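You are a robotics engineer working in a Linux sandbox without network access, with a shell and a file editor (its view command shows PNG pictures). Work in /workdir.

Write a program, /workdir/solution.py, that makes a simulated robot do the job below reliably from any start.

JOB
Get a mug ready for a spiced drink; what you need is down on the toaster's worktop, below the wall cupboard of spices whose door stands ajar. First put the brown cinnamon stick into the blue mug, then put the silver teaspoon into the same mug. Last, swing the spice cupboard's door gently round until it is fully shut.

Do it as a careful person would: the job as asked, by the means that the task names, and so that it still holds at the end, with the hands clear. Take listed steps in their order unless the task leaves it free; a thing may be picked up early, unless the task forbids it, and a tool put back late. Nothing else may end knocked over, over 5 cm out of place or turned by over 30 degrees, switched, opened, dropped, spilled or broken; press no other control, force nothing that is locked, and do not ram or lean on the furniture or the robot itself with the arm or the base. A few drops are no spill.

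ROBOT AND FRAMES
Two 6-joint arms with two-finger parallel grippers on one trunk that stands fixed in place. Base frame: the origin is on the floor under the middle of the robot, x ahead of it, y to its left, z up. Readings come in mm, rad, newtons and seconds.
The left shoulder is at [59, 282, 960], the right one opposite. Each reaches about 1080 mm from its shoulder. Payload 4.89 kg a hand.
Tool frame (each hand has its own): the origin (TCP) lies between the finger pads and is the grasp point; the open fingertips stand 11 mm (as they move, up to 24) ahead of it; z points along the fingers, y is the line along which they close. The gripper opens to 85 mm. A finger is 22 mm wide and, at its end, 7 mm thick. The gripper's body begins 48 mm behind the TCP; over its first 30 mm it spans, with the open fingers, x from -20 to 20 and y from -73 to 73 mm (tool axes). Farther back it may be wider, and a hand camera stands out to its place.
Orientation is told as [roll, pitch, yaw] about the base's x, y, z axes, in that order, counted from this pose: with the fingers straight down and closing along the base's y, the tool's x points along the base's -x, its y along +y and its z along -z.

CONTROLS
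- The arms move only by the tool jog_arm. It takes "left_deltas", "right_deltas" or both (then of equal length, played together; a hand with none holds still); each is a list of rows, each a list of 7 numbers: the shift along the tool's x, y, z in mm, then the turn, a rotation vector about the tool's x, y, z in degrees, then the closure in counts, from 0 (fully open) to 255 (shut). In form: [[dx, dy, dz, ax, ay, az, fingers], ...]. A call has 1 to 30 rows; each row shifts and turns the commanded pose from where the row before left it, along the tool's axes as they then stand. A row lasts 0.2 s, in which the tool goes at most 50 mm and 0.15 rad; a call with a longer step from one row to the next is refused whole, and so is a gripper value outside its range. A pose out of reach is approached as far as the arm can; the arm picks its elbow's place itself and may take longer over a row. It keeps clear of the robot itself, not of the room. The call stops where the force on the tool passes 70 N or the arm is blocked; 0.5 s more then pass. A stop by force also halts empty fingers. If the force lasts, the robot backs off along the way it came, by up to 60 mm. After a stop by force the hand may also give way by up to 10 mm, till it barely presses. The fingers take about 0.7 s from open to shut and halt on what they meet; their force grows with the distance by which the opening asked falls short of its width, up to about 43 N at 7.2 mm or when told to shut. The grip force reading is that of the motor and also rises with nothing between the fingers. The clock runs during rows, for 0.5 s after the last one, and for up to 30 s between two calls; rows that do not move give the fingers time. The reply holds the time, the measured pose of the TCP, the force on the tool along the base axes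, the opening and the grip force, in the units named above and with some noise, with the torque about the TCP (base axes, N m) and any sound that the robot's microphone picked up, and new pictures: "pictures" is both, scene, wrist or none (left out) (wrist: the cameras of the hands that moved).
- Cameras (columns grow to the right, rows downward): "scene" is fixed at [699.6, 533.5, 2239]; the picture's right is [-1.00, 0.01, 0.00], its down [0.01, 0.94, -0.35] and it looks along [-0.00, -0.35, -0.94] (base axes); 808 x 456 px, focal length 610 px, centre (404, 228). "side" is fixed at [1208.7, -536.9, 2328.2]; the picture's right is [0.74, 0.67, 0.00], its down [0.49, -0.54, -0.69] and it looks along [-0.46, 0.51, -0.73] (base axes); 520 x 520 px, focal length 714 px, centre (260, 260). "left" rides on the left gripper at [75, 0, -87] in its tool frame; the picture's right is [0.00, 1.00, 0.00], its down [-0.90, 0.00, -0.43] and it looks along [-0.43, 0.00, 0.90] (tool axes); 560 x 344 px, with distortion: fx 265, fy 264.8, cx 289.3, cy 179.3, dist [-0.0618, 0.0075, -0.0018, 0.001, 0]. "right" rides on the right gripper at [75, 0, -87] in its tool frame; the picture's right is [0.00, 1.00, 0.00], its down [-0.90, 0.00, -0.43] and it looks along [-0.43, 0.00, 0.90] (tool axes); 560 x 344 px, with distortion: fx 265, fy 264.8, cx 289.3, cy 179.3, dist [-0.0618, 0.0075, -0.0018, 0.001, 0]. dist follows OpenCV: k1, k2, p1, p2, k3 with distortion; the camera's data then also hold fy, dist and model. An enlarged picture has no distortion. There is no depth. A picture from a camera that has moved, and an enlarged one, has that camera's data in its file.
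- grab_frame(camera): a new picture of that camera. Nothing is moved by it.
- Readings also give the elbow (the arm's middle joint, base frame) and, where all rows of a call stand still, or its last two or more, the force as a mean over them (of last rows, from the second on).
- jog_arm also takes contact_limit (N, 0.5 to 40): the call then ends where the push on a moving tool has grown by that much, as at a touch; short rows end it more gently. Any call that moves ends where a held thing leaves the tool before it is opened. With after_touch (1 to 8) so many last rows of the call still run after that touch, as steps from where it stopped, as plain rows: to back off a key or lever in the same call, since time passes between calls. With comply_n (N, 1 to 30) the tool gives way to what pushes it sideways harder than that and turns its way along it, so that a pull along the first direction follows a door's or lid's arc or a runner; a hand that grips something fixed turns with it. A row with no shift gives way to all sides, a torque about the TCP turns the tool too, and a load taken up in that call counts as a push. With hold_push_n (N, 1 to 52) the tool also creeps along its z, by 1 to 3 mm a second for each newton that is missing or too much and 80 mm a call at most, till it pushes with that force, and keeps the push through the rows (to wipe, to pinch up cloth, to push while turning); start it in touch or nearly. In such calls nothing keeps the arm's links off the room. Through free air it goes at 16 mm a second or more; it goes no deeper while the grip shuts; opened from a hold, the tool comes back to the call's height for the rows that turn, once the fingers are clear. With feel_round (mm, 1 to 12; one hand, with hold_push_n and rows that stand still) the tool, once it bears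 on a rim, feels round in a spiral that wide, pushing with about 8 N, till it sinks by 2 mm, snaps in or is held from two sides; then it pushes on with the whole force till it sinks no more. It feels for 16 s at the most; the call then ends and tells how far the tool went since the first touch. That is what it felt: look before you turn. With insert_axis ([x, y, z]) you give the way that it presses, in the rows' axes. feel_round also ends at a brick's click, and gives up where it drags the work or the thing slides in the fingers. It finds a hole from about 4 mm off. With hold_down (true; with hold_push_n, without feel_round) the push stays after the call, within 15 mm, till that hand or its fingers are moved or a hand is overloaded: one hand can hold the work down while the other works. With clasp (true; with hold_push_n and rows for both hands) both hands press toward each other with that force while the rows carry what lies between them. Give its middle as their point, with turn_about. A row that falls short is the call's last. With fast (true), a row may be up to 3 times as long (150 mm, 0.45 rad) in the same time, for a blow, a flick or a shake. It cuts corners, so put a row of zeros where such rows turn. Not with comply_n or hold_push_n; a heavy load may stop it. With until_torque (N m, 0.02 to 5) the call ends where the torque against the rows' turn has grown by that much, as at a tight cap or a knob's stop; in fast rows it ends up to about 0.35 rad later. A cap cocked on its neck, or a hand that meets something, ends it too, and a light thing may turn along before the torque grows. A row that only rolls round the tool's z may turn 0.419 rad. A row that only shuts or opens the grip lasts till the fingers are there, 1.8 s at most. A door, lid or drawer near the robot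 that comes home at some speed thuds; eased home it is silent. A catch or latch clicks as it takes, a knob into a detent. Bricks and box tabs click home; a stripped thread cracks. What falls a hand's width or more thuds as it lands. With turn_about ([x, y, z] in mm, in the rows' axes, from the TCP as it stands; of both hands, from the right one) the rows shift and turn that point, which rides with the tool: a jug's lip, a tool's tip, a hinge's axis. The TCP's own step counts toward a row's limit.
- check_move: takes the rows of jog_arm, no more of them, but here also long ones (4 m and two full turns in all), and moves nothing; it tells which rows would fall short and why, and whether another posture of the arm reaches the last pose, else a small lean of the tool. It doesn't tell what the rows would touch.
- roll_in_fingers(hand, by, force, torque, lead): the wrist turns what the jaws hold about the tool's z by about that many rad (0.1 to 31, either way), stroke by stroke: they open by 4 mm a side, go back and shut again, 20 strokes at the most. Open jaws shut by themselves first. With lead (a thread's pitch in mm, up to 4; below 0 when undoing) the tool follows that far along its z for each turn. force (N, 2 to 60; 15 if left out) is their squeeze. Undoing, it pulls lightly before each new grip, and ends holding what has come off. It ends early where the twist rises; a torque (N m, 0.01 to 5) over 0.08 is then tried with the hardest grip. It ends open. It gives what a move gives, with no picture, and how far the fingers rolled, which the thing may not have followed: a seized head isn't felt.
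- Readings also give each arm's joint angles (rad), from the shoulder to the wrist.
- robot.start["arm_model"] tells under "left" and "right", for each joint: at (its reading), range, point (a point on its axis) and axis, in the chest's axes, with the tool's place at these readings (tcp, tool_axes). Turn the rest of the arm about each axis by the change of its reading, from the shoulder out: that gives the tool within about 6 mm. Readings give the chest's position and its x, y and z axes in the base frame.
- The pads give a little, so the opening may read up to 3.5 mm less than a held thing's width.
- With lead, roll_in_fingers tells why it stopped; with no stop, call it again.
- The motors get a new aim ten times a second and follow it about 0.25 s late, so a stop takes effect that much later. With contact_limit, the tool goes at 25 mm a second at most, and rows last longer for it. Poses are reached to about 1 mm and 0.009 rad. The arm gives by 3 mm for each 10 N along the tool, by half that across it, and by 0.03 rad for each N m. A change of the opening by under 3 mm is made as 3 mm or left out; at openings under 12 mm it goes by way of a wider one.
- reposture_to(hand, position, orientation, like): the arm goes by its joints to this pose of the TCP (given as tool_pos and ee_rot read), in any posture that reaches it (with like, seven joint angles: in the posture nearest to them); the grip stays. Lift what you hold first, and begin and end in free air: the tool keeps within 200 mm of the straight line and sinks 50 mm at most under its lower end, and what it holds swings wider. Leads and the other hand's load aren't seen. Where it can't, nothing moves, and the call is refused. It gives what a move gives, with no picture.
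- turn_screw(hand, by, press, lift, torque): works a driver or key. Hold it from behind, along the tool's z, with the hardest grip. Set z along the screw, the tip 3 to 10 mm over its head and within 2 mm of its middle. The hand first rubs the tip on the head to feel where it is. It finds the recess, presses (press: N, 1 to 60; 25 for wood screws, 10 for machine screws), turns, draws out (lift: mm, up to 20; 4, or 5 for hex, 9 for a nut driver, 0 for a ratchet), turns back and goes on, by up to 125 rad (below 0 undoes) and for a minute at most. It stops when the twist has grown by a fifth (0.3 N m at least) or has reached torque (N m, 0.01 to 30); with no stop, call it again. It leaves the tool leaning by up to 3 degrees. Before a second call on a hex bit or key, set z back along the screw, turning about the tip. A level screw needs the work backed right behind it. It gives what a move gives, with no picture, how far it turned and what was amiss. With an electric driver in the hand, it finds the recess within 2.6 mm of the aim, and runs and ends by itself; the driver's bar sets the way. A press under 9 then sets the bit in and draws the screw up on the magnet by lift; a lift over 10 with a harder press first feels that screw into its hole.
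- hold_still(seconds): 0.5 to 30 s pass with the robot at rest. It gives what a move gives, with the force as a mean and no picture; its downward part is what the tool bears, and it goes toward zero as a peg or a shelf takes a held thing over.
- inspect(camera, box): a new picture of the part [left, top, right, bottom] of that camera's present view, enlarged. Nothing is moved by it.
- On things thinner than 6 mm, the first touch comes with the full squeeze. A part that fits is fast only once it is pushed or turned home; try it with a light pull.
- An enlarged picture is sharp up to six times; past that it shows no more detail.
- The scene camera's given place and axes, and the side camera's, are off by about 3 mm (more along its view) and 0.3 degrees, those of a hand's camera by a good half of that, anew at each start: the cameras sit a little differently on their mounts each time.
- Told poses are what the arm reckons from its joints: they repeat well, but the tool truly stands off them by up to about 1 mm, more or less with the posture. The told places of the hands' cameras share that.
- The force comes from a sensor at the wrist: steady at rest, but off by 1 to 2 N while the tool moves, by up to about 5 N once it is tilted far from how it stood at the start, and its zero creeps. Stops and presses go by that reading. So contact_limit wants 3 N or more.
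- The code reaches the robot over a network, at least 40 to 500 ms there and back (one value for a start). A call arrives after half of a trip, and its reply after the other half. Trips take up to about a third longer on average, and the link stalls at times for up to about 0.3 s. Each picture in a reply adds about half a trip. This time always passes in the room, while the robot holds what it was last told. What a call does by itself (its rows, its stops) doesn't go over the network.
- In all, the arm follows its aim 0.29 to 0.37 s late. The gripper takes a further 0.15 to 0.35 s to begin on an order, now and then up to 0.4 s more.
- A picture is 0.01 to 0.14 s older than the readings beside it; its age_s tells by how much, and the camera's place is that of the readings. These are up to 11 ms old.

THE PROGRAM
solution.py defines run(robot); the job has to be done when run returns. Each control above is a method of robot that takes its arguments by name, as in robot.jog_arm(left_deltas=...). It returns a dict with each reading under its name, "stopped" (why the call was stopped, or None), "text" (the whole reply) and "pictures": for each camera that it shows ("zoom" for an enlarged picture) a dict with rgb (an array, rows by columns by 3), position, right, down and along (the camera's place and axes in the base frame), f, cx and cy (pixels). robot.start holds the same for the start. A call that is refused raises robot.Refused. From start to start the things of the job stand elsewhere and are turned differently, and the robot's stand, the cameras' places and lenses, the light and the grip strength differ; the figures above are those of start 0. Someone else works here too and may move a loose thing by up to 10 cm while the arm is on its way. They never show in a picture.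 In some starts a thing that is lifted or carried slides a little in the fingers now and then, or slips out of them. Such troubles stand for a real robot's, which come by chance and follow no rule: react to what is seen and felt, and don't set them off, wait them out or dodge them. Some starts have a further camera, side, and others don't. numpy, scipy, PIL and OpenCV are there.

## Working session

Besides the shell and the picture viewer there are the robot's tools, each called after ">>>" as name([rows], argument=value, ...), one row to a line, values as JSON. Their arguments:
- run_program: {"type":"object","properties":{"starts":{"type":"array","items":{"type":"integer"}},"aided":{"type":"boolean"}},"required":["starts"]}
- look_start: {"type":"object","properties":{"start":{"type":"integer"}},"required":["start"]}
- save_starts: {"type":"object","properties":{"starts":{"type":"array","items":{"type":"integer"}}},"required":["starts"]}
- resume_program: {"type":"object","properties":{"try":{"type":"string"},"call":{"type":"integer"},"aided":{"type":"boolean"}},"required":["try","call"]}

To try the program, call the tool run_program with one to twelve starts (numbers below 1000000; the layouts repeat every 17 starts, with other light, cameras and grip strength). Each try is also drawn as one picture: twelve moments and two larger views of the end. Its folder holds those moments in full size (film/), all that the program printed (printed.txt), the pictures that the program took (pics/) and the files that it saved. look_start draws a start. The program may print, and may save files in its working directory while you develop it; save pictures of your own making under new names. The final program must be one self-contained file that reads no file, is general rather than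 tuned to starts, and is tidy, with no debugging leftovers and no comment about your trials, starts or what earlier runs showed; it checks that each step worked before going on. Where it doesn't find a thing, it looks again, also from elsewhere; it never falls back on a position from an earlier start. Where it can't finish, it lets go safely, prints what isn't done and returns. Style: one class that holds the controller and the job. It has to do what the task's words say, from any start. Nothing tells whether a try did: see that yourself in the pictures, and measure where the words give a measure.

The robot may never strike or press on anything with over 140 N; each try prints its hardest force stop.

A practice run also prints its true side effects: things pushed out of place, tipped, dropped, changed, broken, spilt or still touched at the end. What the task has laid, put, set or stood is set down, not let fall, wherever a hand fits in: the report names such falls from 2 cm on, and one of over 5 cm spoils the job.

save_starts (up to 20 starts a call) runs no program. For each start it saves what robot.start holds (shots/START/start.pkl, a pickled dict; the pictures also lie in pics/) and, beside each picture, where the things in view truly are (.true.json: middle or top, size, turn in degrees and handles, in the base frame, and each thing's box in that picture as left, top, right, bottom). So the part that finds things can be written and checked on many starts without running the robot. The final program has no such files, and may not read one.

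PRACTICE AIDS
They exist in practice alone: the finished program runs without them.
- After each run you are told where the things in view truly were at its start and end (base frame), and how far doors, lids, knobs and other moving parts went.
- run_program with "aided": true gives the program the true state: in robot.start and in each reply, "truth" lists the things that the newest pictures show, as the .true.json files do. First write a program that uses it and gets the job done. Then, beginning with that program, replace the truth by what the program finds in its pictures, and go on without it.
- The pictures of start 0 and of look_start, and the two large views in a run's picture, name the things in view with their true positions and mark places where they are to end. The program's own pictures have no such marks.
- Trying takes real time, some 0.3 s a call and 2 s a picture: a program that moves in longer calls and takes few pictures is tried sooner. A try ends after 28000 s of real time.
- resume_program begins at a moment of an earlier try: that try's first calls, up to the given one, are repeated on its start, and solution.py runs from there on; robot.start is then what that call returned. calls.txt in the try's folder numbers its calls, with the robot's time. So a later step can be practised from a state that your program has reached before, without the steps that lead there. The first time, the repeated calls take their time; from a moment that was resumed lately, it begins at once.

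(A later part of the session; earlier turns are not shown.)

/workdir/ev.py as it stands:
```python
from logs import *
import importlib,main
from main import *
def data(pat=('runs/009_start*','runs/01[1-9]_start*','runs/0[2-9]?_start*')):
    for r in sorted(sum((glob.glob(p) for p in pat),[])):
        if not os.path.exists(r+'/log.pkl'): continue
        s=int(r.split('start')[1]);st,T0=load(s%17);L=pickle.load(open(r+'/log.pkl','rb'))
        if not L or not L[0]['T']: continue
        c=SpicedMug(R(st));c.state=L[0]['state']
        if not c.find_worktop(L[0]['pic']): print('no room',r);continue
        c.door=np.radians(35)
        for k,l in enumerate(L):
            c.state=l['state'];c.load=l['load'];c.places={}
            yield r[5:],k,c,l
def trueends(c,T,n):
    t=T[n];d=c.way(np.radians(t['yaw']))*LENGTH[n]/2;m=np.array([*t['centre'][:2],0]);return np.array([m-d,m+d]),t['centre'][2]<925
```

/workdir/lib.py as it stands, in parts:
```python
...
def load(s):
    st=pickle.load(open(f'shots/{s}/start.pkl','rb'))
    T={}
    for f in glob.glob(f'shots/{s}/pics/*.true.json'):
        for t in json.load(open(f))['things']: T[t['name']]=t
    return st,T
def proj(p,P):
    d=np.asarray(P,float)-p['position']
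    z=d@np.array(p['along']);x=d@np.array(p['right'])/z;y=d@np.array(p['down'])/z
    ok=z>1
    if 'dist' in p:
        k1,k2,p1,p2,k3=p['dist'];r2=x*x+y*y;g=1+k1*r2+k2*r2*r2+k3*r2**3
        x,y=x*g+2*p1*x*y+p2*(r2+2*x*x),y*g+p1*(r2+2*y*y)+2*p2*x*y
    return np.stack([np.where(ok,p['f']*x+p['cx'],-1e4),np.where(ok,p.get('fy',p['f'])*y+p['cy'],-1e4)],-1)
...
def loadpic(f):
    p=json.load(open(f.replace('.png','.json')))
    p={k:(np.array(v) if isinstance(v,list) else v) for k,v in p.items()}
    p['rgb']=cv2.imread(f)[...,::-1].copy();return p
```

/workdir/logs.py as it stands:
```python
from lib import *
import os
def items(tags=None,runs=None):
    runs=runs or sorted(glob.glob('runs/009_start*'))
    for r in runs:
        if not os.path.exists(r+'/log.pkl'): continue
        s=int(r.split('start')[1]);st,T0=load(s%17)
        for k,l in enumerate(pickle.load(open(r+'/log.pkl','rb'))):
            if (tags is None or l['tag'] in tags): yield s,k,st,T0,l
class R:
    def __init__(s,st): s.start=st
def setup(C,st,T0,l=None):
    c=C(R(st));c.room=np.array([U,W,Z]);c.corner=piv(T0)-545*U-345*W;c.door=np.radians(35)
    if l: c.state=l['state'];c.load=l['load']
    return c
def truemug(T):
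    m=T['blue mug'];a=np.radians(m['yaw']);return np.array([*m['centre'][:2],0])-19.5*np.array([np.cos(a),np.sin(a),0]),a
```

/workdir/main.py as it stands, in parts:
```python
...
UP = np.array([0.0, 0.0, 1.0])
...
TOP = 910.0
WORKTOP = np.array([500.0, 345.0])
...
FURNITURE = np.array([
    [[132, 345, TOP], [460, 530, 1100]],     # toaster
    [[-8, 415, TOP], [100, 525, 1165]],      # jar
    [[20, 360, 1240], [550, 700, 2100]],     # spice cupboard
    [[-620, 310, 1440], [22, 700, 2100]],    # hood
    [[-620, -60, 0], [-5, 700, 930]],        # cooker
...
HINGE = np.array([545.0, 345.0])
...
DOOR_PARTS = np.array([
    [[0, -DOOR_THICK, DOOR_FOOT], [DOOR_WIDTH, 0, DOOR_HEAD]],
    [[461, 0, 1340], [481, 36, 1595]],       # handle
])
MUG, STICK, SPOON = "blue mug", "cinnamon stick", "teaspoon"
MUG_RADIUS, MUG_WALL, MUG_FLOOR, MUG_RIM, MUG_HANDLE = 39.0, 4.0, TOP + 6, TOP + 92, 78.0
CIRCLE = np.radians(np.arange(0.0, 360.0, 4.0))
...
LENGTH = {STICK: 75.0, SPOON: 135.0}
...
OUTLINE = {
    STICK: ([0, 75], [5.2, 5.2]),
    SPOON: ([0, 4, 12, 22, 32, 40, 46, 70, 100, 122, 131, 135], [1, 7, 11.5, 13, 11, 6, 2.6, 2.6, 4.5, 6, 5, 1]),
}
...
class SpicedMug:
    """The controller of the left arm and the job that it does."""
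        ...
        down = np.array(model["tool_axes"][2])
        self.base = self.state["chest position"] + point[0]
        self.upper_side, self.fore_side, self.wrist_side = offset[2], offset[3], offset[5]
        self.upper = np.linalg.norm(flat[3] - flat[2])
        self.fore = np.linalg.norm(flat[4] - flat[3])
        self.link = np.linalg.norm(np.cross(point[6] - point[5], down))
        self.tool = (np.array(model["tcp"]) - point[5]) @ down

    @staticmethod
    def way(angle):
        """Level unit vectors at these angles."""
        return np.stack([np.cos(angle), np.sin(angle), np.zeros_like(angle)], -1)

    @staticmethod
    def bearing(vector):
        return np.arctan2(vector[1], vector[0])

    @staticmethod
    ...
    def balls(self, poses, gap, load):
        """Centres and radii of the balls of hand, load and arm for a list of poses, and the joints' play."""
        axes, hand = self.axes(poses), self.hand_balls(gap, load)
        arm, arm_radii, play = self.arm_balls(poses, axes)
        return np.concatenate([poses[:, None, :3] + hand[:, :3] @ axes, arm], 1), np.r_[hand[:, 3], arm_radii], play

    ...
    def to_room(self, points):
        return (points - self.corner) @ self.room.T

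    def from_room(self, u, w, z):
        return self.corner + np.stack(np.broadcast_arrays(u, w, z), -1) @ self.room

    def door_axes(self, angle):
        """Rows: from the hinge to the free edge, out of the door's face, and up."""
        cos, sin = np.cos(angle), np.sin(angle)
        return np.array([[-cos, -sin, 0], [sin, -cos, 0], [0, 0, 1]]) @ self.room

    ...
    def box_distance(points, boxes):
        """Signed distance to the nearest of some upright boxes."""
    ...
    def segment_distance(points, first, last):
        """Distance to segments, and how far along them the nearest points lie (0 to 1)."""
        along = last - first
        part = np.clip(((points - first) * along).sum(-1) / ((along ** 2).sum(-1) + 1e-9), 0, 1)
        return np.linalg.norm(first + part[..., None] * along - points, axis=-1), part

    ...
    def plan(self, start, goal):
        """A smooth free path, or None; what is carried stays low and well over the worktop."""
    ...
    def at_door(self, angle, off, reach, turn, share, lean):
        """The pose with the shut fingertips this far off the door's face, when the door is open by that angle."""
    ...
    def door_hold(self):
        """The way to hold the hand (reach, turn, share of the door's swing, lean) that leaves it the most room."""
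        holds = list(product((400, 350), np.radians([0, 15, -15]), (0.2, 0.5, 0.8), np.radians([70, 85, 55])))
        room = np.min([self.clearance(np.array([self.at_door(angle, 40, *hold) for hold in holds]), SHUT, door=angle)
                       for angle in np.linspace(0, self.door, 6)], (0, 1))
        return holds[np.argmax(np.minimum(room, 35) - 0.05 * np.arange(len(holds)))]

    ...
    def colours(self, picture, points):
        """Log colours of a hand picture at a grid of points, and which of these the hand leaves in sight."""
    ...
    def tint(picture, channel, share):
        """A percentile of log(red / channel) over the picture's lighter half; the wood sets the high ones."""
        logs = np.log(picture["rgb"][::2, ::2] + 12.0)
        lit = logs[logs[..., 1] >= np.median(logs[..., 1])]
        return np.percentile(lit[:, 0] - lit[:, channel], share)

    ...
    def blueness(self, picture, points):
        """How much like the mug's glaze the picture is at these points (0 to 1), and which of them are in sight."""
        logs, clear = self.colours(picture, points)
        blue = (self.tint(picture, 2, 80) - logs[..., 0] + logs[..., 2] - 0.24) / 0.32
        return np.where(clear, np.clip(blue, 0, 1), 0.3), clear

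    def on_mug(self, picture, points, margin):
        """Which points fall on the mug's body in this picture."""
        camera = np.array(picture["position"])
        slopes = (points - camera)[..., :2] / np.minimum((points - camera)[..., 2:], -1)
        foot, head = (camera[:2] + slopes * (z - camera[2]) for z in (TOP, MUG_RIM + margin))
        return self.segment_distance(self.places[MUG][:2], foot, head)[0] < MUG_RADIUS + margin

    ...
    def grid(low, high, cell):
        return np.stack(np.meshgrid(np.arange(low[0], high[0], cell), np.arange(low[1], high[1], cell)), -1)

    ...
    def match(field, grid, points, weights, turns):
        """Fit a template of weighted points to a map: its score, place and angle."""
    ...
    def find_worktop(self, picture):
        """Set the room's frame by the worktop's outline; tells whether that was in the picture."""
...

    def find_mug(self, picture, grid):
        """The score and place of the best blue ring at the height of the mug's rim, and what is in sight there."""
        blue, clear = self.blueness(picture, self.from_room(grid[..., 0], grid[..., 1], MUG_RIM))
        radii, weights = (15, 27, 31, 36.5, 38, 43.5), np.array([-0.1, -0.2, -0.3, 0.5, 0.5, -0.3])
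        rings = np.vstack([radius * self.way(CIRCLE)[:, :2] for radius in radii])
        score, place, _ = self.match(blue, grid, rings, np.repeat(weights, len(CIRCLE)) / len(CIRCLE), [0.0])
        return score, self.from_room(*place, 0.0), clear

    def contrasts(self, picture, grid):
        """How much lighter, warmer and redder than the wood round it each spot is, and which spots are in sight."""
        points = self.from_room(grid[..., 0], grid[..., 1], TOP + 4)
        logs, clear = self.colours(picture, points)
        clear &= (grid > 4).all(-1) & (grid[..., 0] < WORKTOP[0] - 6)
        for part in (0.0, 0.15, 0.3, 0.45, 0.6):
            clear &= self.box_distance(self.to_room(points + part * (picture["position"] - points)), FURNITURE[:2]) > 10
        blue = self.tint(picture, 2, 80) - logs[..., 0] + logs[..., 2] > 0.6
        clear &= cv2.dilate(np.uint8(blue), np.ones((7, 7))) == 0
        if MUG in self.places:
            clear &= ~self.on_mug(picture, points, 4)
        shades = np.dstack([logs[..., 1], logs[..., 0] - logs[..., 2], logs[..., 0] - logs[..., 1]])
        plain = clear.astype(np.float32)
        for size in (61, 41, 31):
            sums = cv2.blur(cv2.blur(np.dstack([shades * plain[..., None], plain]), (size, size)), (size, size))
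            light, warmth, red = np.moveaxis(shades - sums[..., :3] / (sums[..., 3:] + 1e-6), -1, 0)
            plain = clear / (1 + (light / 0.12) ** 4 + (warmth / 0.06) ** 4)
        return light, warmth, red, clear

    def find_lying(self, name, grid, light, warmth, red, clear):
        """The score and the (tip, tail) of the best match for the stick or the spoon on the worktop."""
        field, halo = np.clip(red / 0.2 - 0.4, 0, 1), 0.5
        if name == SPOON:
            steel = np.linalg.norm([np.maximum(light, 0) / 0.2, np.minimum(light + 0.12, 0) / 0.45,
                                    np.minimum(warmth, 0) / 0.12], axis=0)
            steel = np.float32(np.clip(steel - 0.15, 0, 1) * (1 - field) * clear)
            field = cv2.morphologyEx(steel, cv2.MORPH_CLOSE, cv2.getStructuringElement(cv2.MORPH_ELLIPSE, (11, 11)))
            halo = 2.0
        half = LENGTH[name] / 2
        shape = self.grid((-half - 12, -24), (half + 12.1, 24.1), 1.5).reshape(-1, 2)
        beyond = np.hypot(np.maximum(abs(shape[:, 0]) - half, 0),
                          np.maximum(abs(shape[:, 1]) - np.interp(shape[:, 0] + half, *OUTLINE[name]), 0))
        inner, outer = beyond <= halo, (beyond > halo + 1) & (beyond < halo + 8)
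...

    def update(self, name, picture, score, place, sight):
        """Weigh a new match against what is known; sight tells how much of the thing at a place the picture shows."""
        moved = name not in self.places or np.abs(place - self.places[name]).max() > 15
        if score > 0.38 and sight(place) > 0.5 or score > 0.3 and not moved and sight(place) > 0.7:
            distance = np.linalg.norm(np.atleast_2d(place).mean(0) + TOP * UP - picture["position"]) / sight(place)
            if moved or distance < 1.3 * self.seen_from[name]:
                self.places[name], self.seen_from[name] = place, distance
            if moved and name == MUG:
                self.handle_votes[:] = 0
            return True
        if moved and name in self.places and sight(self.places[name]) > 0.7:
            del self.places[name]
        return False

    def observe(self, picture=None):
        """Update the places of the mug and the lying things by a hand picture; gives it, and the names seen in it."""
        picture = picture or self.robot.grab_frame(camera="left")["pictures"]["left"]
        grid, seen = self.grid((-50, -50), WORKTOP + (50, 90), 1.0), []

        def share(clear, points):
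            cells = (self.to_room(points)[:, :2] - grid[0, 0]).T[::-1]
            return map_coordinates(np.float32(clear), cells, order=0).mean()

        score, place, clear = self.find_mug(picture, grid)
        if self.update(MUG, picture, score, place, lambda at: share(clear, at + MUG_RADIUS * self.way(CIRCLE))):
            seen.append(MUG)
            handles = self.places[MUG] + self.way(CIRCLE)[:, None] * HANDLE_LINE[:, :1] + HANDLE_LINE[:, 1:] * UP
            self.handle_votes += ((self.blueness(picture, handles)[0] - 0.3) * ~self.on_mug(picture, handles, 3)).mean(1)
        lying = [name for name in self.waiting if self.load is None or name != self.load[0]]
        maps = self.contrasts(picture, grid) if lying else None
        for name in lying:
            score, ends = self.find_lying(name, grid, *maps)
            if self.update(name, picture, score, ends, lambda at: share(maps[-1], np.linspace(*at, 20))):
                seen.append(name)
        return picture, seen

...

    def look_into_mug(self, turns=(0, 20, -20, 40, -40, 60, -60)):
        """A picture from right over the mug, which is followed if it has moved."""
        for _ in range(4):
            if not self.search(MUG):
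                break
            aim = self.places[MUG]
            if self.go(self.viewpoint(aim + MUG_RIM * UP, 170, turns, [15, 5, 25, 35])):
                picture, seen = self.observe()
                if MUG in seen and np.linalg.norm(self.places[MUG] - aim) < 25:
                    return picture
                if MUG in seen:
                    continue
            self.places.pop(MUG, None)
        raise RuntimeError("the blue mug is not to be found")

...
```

View /workdir/v1.png

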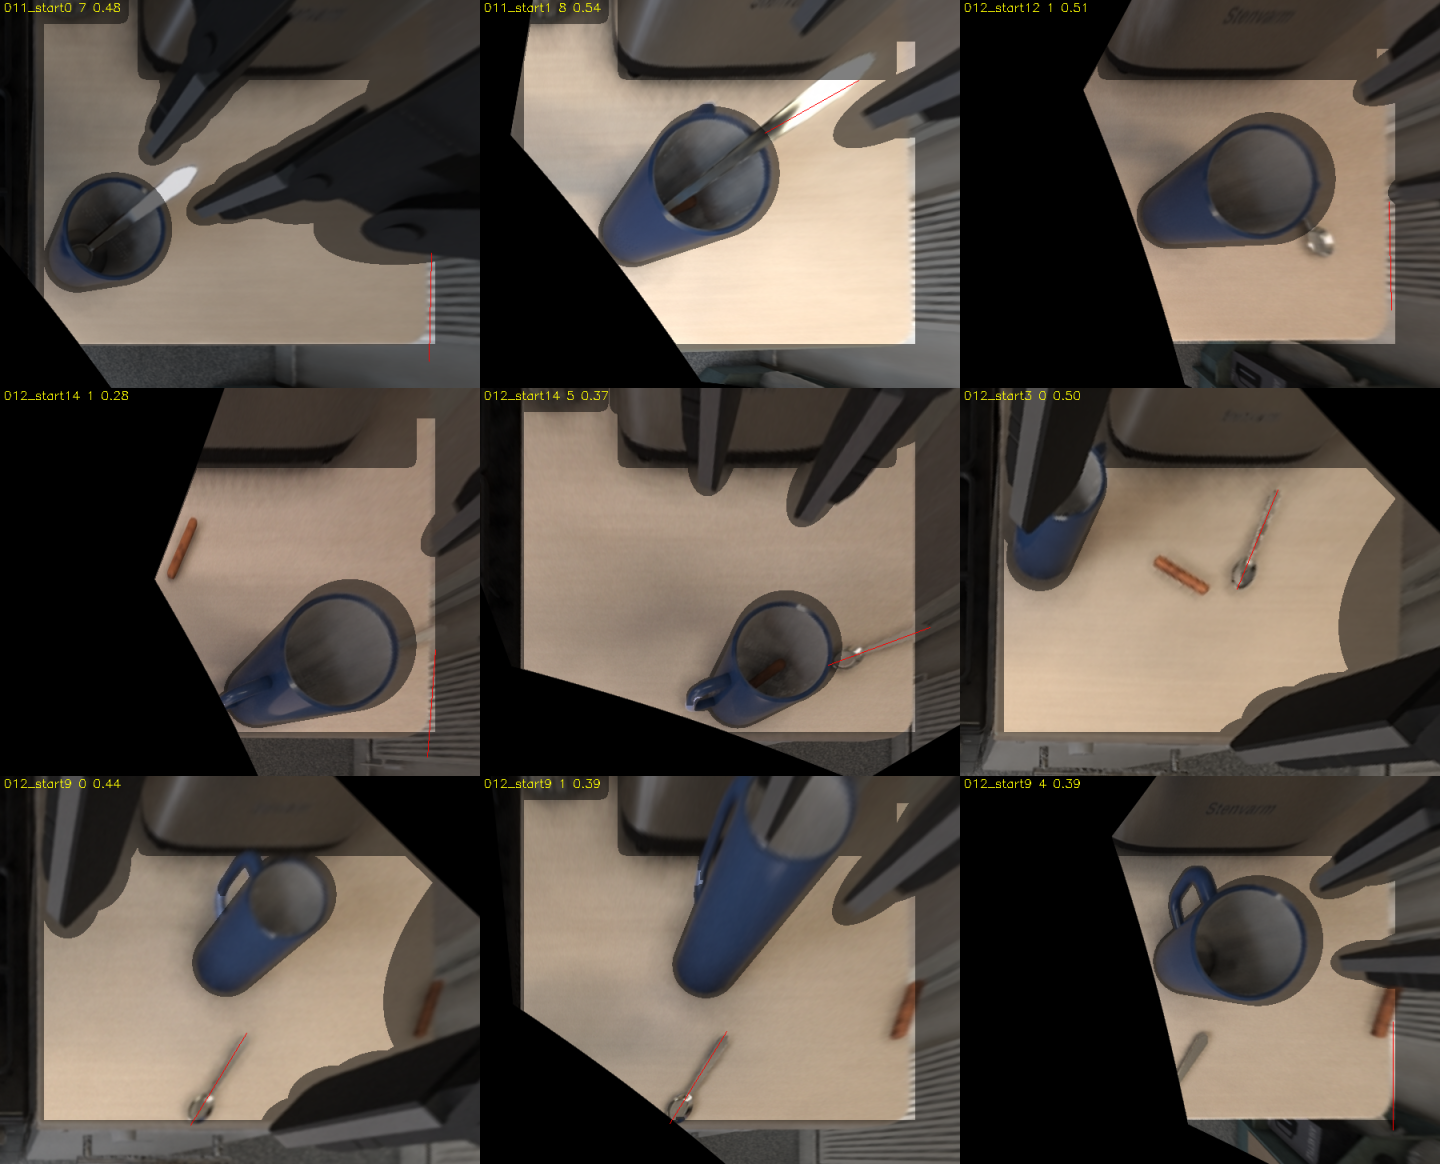

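```bash
cd /workdir && python - <<'E'
s=open('main.py').read()
a=s.index('    def on_mug(');b=s.index('    @staticmethod\n    def grid(')
s=s[:a]+'''    def on_mug(self, picture, points, margin, mug):
        """Which points fall on the body of a mug that stands there, in this picture."""
        camera = np.array(picture["position"])
        slopes = (points - camera)[..., :2] / np.minimum((points - camera)[..., 2:], -1)
        foot, head = (camera[:2] + slopes * (z - camera[2]) for z in (TOP, MUG_RIM + margin))
        return self.segment_distance(mug[:2], foot, head)[0] < MUG_RADIUS + margin

    @staticmethod
    def disc(size):
        return cv2.getStructuringElement(cv2.MORPH_ELLIPSE, (size, size))

'''+s[b:]
a=s.index('    def find_mug(');b=s.index('    def update(')
s=s[:a]+'''    def find_mug(self, picture, grid):
        """The score and place of the best blue ring at rim height with blue below it, and what is in sight there."""
        points = self.from_room(grid[..., 0], grid[..., 1], MUG_RIM)
        blue, clear = self.blueness(picture, points)
        radii, weights = (15, 27, 31, 36.5, 38, 43.5), np.array([-0.1, -0.2, -0.3, 0.5, 0.5, -0.3])
        rings = np.vstack([radius * self.way(CIRCLE)[:, :2] for radius in radii])
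        score, middle, _ = self.match(blue, grid, rings, np.repeat(weights, len(CIRCLE)) / len(CIRCLE), [0.0])
        place = self.from_room(*middle, 0.0)
        outside = clear & (np.linalg.norm(grid - middle, axis=-1) > MUG_RADIUS + 3)
        body, around = self.on_mug(picture, points, -3, place), self.on_mug(picture, points, 16, place)
        around &= ~self.on_mug(picture, points, 6, place)
        body, around = (blue[outside & part].sum() / ((outside & part).sum() + 100) for part in (body, around))
        return score + 0.3 * (body - around), place, clear

    def contrasts(self, picture, grid):
        """For the stick and the spoon, how much each spot of the worktop is like it, and which spots can tell."""
        points = self.from_room(grid[..., 0], grid[..., 1], TOP + 4)
        logs, clear = self.colours(picture, points)
        for part in (0.0, 0.15, 0.3, 0.45, 0.6):
            clear &= self.box_distance(self.to_room(points + part * (picture["position"] - points)), FURNITURE[:2]) > 10
        blue = self.tint(picture, 2, 80) - logs[..., 0] + logs[..., 2] > 0.6
        clear &= cv2.dilate(np.uint8(blue), self.disc(7)) == 0
        if MUG in self.places:
            clear &= ~self.on_mug(picture, points, 4, self.places[MUG])
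        on_top = clear & (grid > 4).all(-1) & (grid[..., 0] < WORKTOP[0] - 14)
        shades = np.dstack([logs[..., 1], logs[..., 0] - logs[..., 2], logs[..., 0] - logs[..., 1]])
        plain = on_top.astype(np.float32)
        for size in (61, 41, 41):
            sums = cv2.blur(cv2.blur(np.dstack([shades * plain[..., None], plain]), (size, size)), (size, size))
            light, warmth, red = np.moveaxis(shades - sums[..., :3] / (sums[..., 3:] + 1e-6), -1, 0)
            plain = on_top / (1 + (light / 0.12) ** 4 + (warmth / 0.06) ** 4)
        brown = np.clip(red / 0.2 - 0.4, 0, 1)
        steel = np.linalg.norm([np.maximum(light, 0) / 0.2, np.minimum(light + 0.12, 0) / 0.45,
                                np.minimum(warmth, 0) / 0.12], axis=0)
        steel = np.float32(np.clip(steel - 0.15, 0, 1) * (1 - brown))
        broad = cv2.morphologyEx(np.uint8(clear & (steel > 0.5) & (sums[..., 3] > 1e-4)), cv2.MORPH_OPEN, self.disc(35))
        on_top &= cv2.dilate(broad, self.disc(9)) == 0
        steel = cv2.morphologyEx(steel * on_top, cv2.MORPH_CLOSE, self.disc(11))
        return {STICK: (brown, clear & (sums[..., 3] > 2e-3)), SPOON: (steel, on_top)}

    def find_lying(self, name, grid, field, clear):
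        """The score and the (tip, tail) of the best match for the stick or the spoon on the worktop."""
        half, halo = LENGTH[name] / 2, 2.0 if name == SPOON else 0.5
        shape = self.grid((-half - 12, -24), (half + 12.1, 24.1), 1.5).reshape(-1, 2)
        beyond = np.hypot(np.maximum(abs(shape[:, 0]) - half, 0),
                          np.maximum(abs(shape[:, 1]) - np.interp(shape[:, 0] + half, *OUTLINE[name]), 0))
        inner, outer = beyond <= halo, (beyond > halo + 1) & (beyond < halo + 8)
        weights = inner / inner.sum() - 0.8 * outer / outer.sum()
        known = name in self.places
        believed = self.bearing(np.diff(self.to_room(self.places[name]), axis=0)[0]) if known else 0.0
        fits = [self.match(np.where(clear, field, 0.3), grid, shape[inner | outer], weights[inner | outer],
                           believed + flip + np.radians(np.arange(-90, 90, 5)))
                for flip in ([0, np.pi] if name == SPOON else [0])]
        score, middle, angle = fits[-1] if fits[-1][0] > fits[0][0] + 0.06 * known else fits[0]
        return score, self.from_room(*middle, 0.0) + np.outer([-half, half], self.way(angle) @ self.room)

'''+s[b:]
s=s.replace("~self.on_mug(picture, handles, 3)).mean(1)","~self.on_mug(picture, handles, 3, self.places[MUG])).mean(1)")
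s=s.replace("self.find_lying(name, grid, *maps)","self.find_lying(name, grid, *maps[name])").replace("share(maps[-1],","share(maps[name][1],")
open('main.py','w').write(s)
s=open('ev.py').read()
s=s.replace("c=SpicedMug(R(st));c.state=L[0]['state']","c=SpicedMug(R(st))").replace("c.find_worktop(L[0]['pic'])","c.find_worktop(loadpic(r+'/pics/000_left.png'))")
open('ev.py','w').write(s)
E
cat > t8.py <<'E'
from ev import *
import sys
from multiprocessing import Pool
def work(pat):
  out=[]
  for r,k,c,l in data([pat]):
    if l['tag'] in('half','out','over') : continue
    p=l['pic'];T=l['T'];g=c.grid((-50,-50),WORKTOP+(50,90),1.0)
    def share(clear,pts): return map_coordinates(np.float32(clear),(c.to_room(pts)[:,:2]-g[0,0]).T[::-1],order=0).mean()
    m=truemug(T)[0];sc,pl,clear=c.find_mug(p,g);f=lambda at: share(clear,at+MUG_RADIUS*c.way(CIRCLE))
    out.append((MUG,r,k,l['tag'],sc,np.linalg.norm(pl-m),f(pl),f(m),np.linalg.norm(m+MUG_RIM*UP-p['position'])))
    if sc>.45 and f(pl)>.5: c.places[MUG]=pl
    maps=c.contrasts(p,g)
    for n in (STICK,SPOON):
        if n not in T or (c.load is not None and c.load[0]==n): continue
        e,ly=trueends(c,T,n);sc,en=c.find_lying(n,g,*maps[n]);f=lambda at: share(maps[n][1],np.linspace(*at,20))
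        er=np.linalg.norm(en-e,axis=1).max();er2=np.linalg.norm(en[::-1]-e,axis=1).max()
        if n==STICK: er=min(er,er2)
        elif er2<25: er=-er2
        out.append((n,r,k,l['tag'],sc,er if ly else 999,f(en),f(e) if ly else 0,np.linalg.norm(e.mean(0)+TOP*UP-p['position'])))
  return out
if __name__=='__main__':
    cv2.setNumThreads(1)
    runs=sorted(sum((glob.glob('runs/'+p+'_start*') for p in sys.argv[1:]),[]))
    with Pool(2) as P: O=sum(P.map(work,runs,1),[])
    pickle.dump(O,open('t8.pkl','wb'))
E
cat > t9.py <<'E'
import pickle,numpy as np
O=pickle.load(open('t8.pkl','rb'))
f=lambda o:'%s:%d %.2f e%.0f v%.1f/%.1f d%.0f'%(o[1][1:].replace('_start','s'),o[2],*o[4:])
for n in ('blue mug','cinnamon stick','teaspoon'):
    A=[o for o in O if o[0]==n];good=[o for o in A if 0<=o[5]<20]
    print('==',n,len(A),'good',len(good),'err pct',np.percentile([o[5] for o in good if o[6]>.7],[50,90,100]).round(1))
    print('weak true:',' | '.join(f(o) for o in sorted((o for o in A if o[7]>.7),key=lambda o:o[4] if 0<=o[5]<20 else -1)[:12]))
    print('false:',' | '.join(f(o) for o in sorted((o for o in A if not 0<=o[5]<20 and o[6]>.5),key=lambda o:-o[4])[:10]))
    print('big err:',' | '.join(f(o) for o in sorted((o for o in good if o[6]>.5 and o[4]>.35),key=lambda o:-o[5])[:6]))
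E
time python t8.py 009 011 012 && python t9.py
```

```text
== blue mug 179 good 123 err pct [ 2.7  4.9 10.4]
weak true: 09s3:12 0.52 e4 v0.8/0.8 d189 | 11s1:7 0.57 e1 v0.7/0.7 d226 | 12s9:20 0.61 e5 v1.0/1.0 d396 | 12s9:0 0.61 e5 v1.0/1.0 d499 | 11s1:0 0.62 e1 v1.0/1.0 d429 | 12s2:8 0.63 e3 v0.7/0.7 d225 | 12s9:25 0.63 e5 v1.0/1.0 d395 | 12s9:33 0.63 e5 v1.0/1.0 d397 | 12s9:29 0.63 e5 v1.0/1.0 d396 | 12s3:8 0.65 e3 v1.0/1.0 d168 | 12s12:0 0.65 e5 v1.0/1.0 d423 | 12s3:2 0.66 e2 v1.0/1.0 d166
false: 09s2:1 0.27 e82 v0.6/0.0 d272 | 12s2:2 0.26 e84 v0.5/0.0 d275 | 09s6:1 0.15 e169 v0.8/0.0 d204 | 09s8:1 0.13 e298 v0.9/0.0 d208 | 12s2:6 0.13 e99 v0.6/0.0 d294 | 09s5:2 0.12 e406 v0.8/0.0 d316 | 12s12:2 0.12 e91 v0.8/0.0 d152 | 12s4:3 0.10 e213 v0.7/0.0 d305 | 12s5:7 0.10 e151 v0.6/0.0 d227 | 12s4:2 0.09 e291 v0.8/0.0 d389
big err: 09s3:9 0.67 e10 v0.8/0.7 d292 | 12s3:1 0.66 e10 v0.8/0.7 d286 | 09s3:7 0.68 e10 v0.8/0.7 d292 | 09s3:0 0.67 e10 v0.8/0.7 d293 | 09s3:5 0.68 e10 v0.8/0.7 d293 | 09s8:5 0.82 e6 v1.0/1.0 d314
== cinnamon stick 169 good 56 err pct [2.6 6.  8.6]
weak true: 12s9:6 0.68 e2 v0.8/0.8 d179 | 12s9:4 0.70 e2 v0.9/0.8 d400 | 12s9:5 0.71 e3 v0.8/0.8 d180 | 12s2:0 0.76 e6 v0.8/0.9 d531 | 11s1:1 0.76 e7 v1.0/1.0 d388 | 09s5:0 0.76 e3 v1.0/1.0 d420 | 12s9:10 0.78 e2 v0.9/0.9 d203 | 12s4:1 0.78 e5 v1.0/1.0 d479 | 12s5:1 0.81 e2 v1.0/1.0 d521 | 12s4:0 0.82 e5 v1.0/0.9 d543 | 09s3:0 0.82 e8 v1.0/1.0 d338 | 09s4:0 0.83 e6 v1.0/1.0 d369
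false: 12s9:33 0.46 e999 v1.0/0.0 d441 | 12s9:29 0.45 e999 v1.0/0.0 d439 | 12s9:20 0.45 e999 v1.0/0.0 d440 | 12s9:25 0.44 e999 v1.0/0.0 d439 | 12s9:8 0.34 e325 v0.9/0.0 d185
big err: 12s3:0 0.93 e9 v1.0/1.0 d555 | 12s3:1 0.83 e8 v1.0/1.0 d332 | 09s3:0 0.82 e8 v1.0/1.0 d338 | 11s1:1 0.76 e7 v1.0/1.0 d388 | 11s1:0 0.59 e7 v0.6/0.6 d595 | 12s2:1 0.92 e6 v1.0/1.0 d346
== teaspoon 146 good 91 err pct [ 4.2  9.4 17.5]
weak true: 12s3:0 0.57 e280 v0.9/1.0 d625 | 12s4:3 0.42 e-10 v0.7/0.8 d195 | 12s14:0 0.37 e2 v0.7/0.8 d592 | 12s9:9 0.38 e5 v0.9/0.9 d260 | 09s4:0 0.39 e6 v0.9/0.9 d269 | 09s4:5 0.40 e6 v0.9/0.9 d269 | 12s9:1 0.41 e3 v0.9/0.9 d260 | 12s9:15 0.43 e3 v0.9/0.9 d262 | 12s9:0 0.46 e4 v0.9/0.9 d500 | 12s4:4 0.47 e5 v0.9/0.8 d374 | 12s4:5 0.47 e7 v0.9/0.8 d363 | 12s4:1 0.49 e5 v0.9/0.8 d363
false: 12s3:0 0.57 e280 v0.9/1.0 d625 | 11s1:8 0.53 e999 v0.9/0.0 d245 | 12s12:4 0.47 e-9 v0.6/0.6 d296 | 12s14:6 0.47 e157 v0.8/0.0 d498 | 11s0:2 0.47 e188 v0.6/0.0 d257 | 09s1:10 0.45 e999 v0.6/0.0 d250 | 09s3:1 0.44 e300 v1.0/0.4 d197 | 11s0:7 0.43 e999 v0.9/0.0 d257 | 09s5:11 0.43 e999 v0.9/0.0 d252 | 12s5:9 0.43 e999 v0.9/0.0 d257
big err: 09s4:1 0.56 e17 v0.9/0.9 d238 | 12s4:2 0.54 e17 v0.9/0.9 d240 | 12s5:4 0.54 e13 v0.9/0.8 d266 | 11s1:1 0.75 e11 v1.0/0.9 d413 | 11s1:5 0.75 e11 v1.0/0.9 d414 | 11s1:4 0.73 e11 v0.9/0.9 d425
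real	1m47.953s
user	2m49.628s
sys	0m5.356s
```

```bash
cd /workdir && cat > t7.py <<'E'
from ev import *
import sys
sel=[(a.split(':')[0].replace('s','_start').rjust(len(a.split(':')[0])+6,'0'),int(a.split(':')[1])) for a in sys.argv[2:]];N={'s':SPOON,'c':STICK}[sys.argv[1]]
ims={}
for r,k,c,l in data(['runs/'+r for r in {r for r,_ in sel}]):
    if (r,k) not in sel: continue
    p=l['pic'];g=c.grid((-50,-50),WORKTOP+(50,90),1.0);sc,pl,_=c.find_mug(p,g)
    if sc>.4: c.places[MUG]=pl
    maps=c.contrasts(p,g)[N];sc,e=c.find_lying(N,g,*maps)
    logs,_=c.colours(p,c.from_room(g[...,0],g[...,1],TOP+4));im=np.uint8(np.clip(np.exp(logs)-12,0,255))[...,::-1].copy();im[~maps[-1]]//=2
    im[...,1]=np.maximum(im[...,1],np.uint8(255*maps[0]*maps[1]))
    a,b=(c.to_room(e)[:,:2]+50).astype(int);cv2.line(im,tuple(map(int,a)),tuple(map(int,b)),(0,0,255),1);cv2.circle(im,tuple(map(int,a)),3,(0,0,255));im=im[::-1].copy();cv2.putText(im,f'{r} {k} {sc:.2f}',(4,14),0,.5,(0,255,255));ims[r,k]=im
ims=[ims[x] for x in sel]
while len(ims)%3: ims.append(ims[0]*0)
cv2.imwrite('v1.png',cv2.resize(np.vstack([np.hstack(ims[i:i+3]) for i in range(0,len(ims),3)]),None,fx=.75,fy=.75,interpolation=cv2.INTER_AREA))
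E
python t7.py s 12s3:0 12s14:6 11s0:2 09s3:1 12s4:3 12s12:4 12s9:9 09s4:0 12s4:2
```

```text
(no output)
```

View /workdir/v1.png

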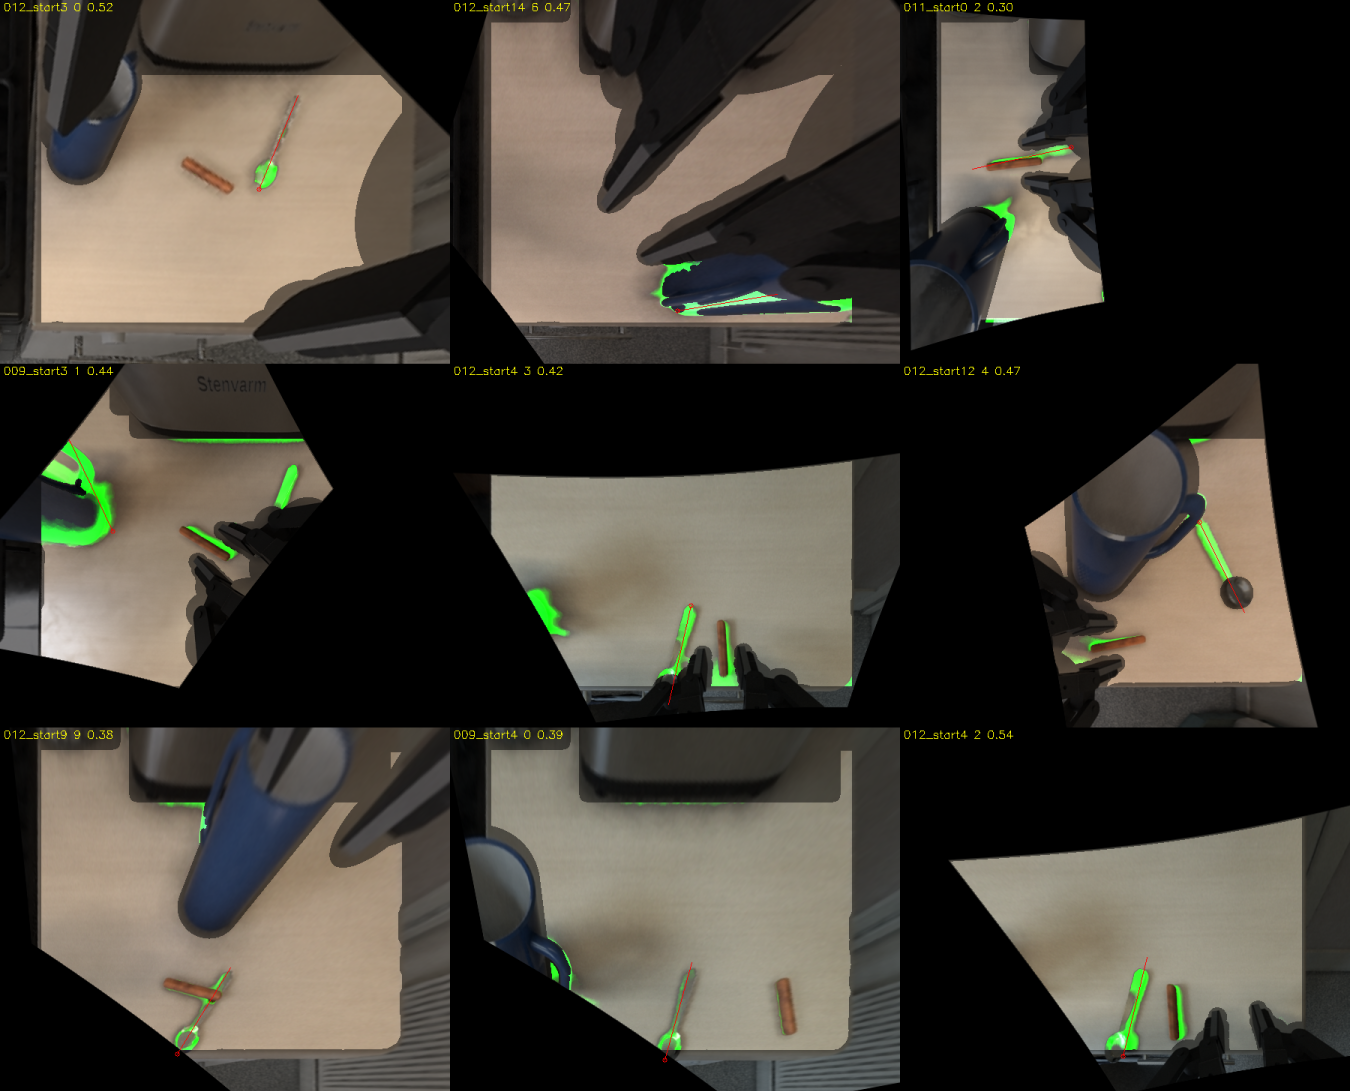

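```bash
cd /workdir && python - <<'E'
s=open('main.py').read()
s=s.replace("cv2.MORPH_OPEN, self.disc(35))","cv2.MORPH_OPEN, self.disc(47))")
s=s.replace("""        blue = self.tint(picture, 2, 80) - logs[..., 0] + logs[..., 2] > 0.6
        clear &= cv2.dilate(np.uint8(blue), self.disc(7)) == 0
""","""        blue = np.uint8(self.tint(picture, 2, 80) - logs[..., 0] + logs[..., 2] > 0.6)
        blue = cv2.morphologyEx(cv2.morphologyEx(blue, cv2.MORPH_OPEN, self.disc(5)), cv2.MORPH_CLOSE, self.disc(25))
        clear &= cv2.dilate(blue, self.disc(11)) == 0
""")
open('main.py','w').write(s)
E
cat > t10.py <<'E'
from ev import *
ims=[]
for r,s in (('012_start9',9),('012_start3',3),('011_start0',0)):
    st,T=load(s);c=setup(SpicedMug,st,T);L=pickle.load(open(f'runs/{r}/log.pkl','rb'))
    fs=sorted(glob.glob(f'runs/{r}/pics/*_scene.png'))
    poses={9:[(827,286,1062,-29,25),(758,350,1384,45,55)],3:[(719,443,1080,62,15),(761,350,1384,46,55)],0:[(638,356,1081,-6,15),(762,348,1384,45,55)]}[s]
    for f,ps in zip(fs[1:3],poses):
        p=loadpic(f);ps=np.array(ps,float);ps[3:]=np.radians(ps[3:]);ce,ra,_=c.balls(ps[None],0,None);im=cv2.resize(p['rgb'][...,::-1],None,fx=2,fy=2,interpolation=cv2.INTER_CUBIC)
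        for x,q in zip(ce[0],ra):
            if q<20: continue
            uv=proj(p,x)*2;cv2.circle(im,tuple(int(v) for v in uv),int(2*q*p['f']/((x-p['position'])@p['along'])),(0,255,0),1)
        u,v=(proj(p,ce[0,-12])*2).astype(int);im=cv2.copyMakeBorder(im,300,300,300,300,0);ims.append(im[v+60:v+540,u+60:u+540])
    a=np.array(poses[0],float);a[3:]=np.radians(a[3:]);c.places[MUG]=truemug(T)[0];c.gap=0;c.waiting=[]
    for i in range(4):
        path=c.plan(a,c.at_door(c.door,45,*c.door_hold()));ce,ra,_=c.balls(path,0,None)
        d=c.box_distance((ce-c.from_room(*HINGE,0.))@c.door_axes(c.door).T,DOOR_PARTS)-ra;i,j=np.unravel_index(d.argmin(),d.shape)
        print(s,'min %.0f at %d ball %d r%.0f'%(d.min(),i,j-len(ra),ra[j]),((ce[i,j]-c.from_room(*HINGE,0.))@c.door_axes(c.door).T).round(),path[i,:3].round(),np.degrees(path[i,3:]).round())
cv2.imwrite('v1.png',np.vstack([np.hstack(ims[0::2]),np.hstack(ims[1::2])]))
E
python t10.py
```

```text
9 min -23 at 24 ball -20 r43 [ 531.  -31. 1306.] [ 787.  254. 1101.] [-14.  39.]
9 min -23 at 34 ball -20 r43 [ 532.  -27. 1300.] [ 787.  255. 1095.] [-12.  39.]
9 min -17 at 37 ball -21 r43 [ 531.  -21. 1288.] [ 768.  251. 1120.] [-13.  41.]
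9 min -20 at 30 ball -20 r43 [ 536.  -27. 1302.] [ 787.  256. 1101.] [-12.  40.]
3 min -3 at 24 ball -20 r43 [ 554.  -35. 1339.] [ 664.  391. 1100.] [58. 24.]
3 min -7 at 20 ball -20 r43 [ 548.  -37. 1344.] [ 677.  397. 1109.] [56. 26.]
3 min -3 at 21 ball -20 r43 [ 551.  -39. 1342.] [ 674.  396. 1105.] [55. 25.]
3 min -10 at 19 ball -20 r43 [ 546.  -34. 1331.] [ 691.  403. 1103.] [54. 30.]
0 min 20 at 83 ball -19 r28 [ 541.   25. 1277.] [ 643.  253. 1176.] [23. 42.]
0 min 16 at 80 ball -19 r28 [ 530.   28. 1278.] [ 647.  242. 1174.] [14. 37.]
0 min 18 at 84 ball -19 r28 [ 520.   27. 1273.] [ 654.  244. 1169.] [22. 36.]
0 min 16 at 88 ball -19 r28 [ 519.   23. 1272.] [ 660.  248. 1169.] [19. 38.]
```

View /workdir/v1.png

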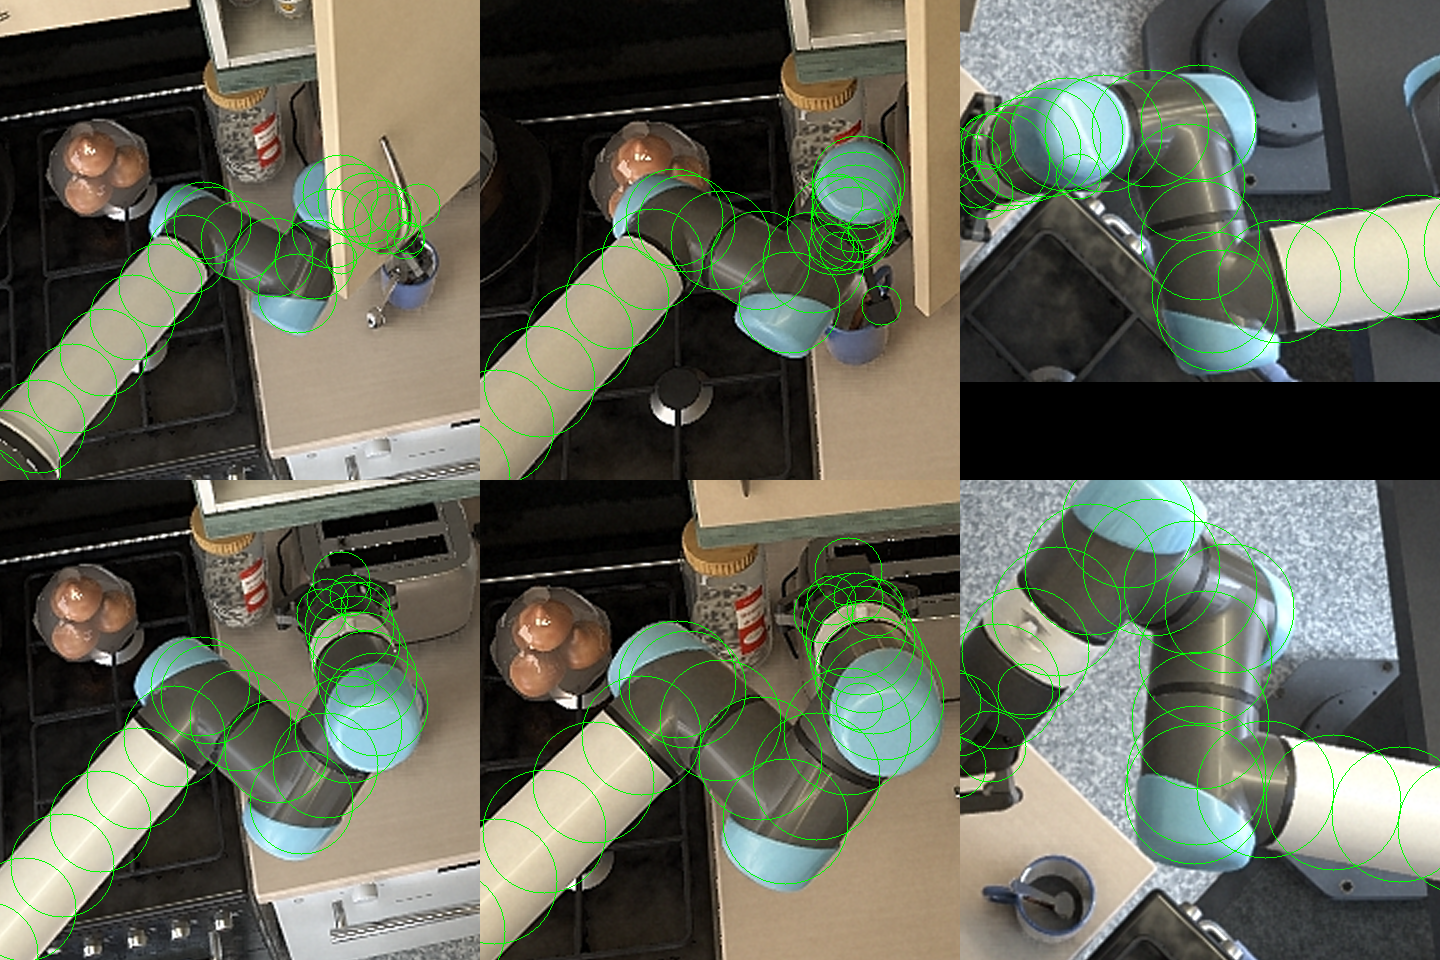

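```bash
cd /workdir && cat > t11.py <<'E'
from ev import *
ims=[];D=[]
for r,k,c,l in data():
    if l['tag'] not in('check','look_into_mug'): continue
    p=l['pic'];T=l['T'];g=c.grid((-50,-50),WORKTOP+(50,90),1.0);sc,pl,_=c.find_mug(p,g)
    if sc<.4: continue
    m=truemug(T)[0];ins=[n in T and np.linalg.norm(np.array(T[n]['centre'][:2])-m[:2])<35 for n in(STICK,SPOON)]
    D.append((r,k,pl,ins,l,c.room,c.corner))
    gg=c.grid((-75,-75),(75,75),1.0);logs,cl=c.colours(p,pl+np.dstack([gg,np.full(gg.shape[:2],MUG_RIM)]));im=np.uint8(np.clip(np.exp(logs)-12,0,255))[...,::-1].copy();im[~cl]//=2
    cv2.putText(im,f'{r[1:].replace("_start","s")}:{k}',(2,10),0,.35,(0,255,255));ims.append((not ins[1],im))
pickle.dump(D,open('t11.pkl','wb'))
ims=[i for _,i in sorted(ims,key=lambda a:a[0])];print(len(ims));ims=ims[:40]
while len(ims)%10: ims.append(ims[0]*0)
cv2.imwrite('v1.png',np.vstack([np.hstack(ims[i:i+10]) for i in range(0,len(ims),10)]))
E
python t11.py
```

```text
41
```

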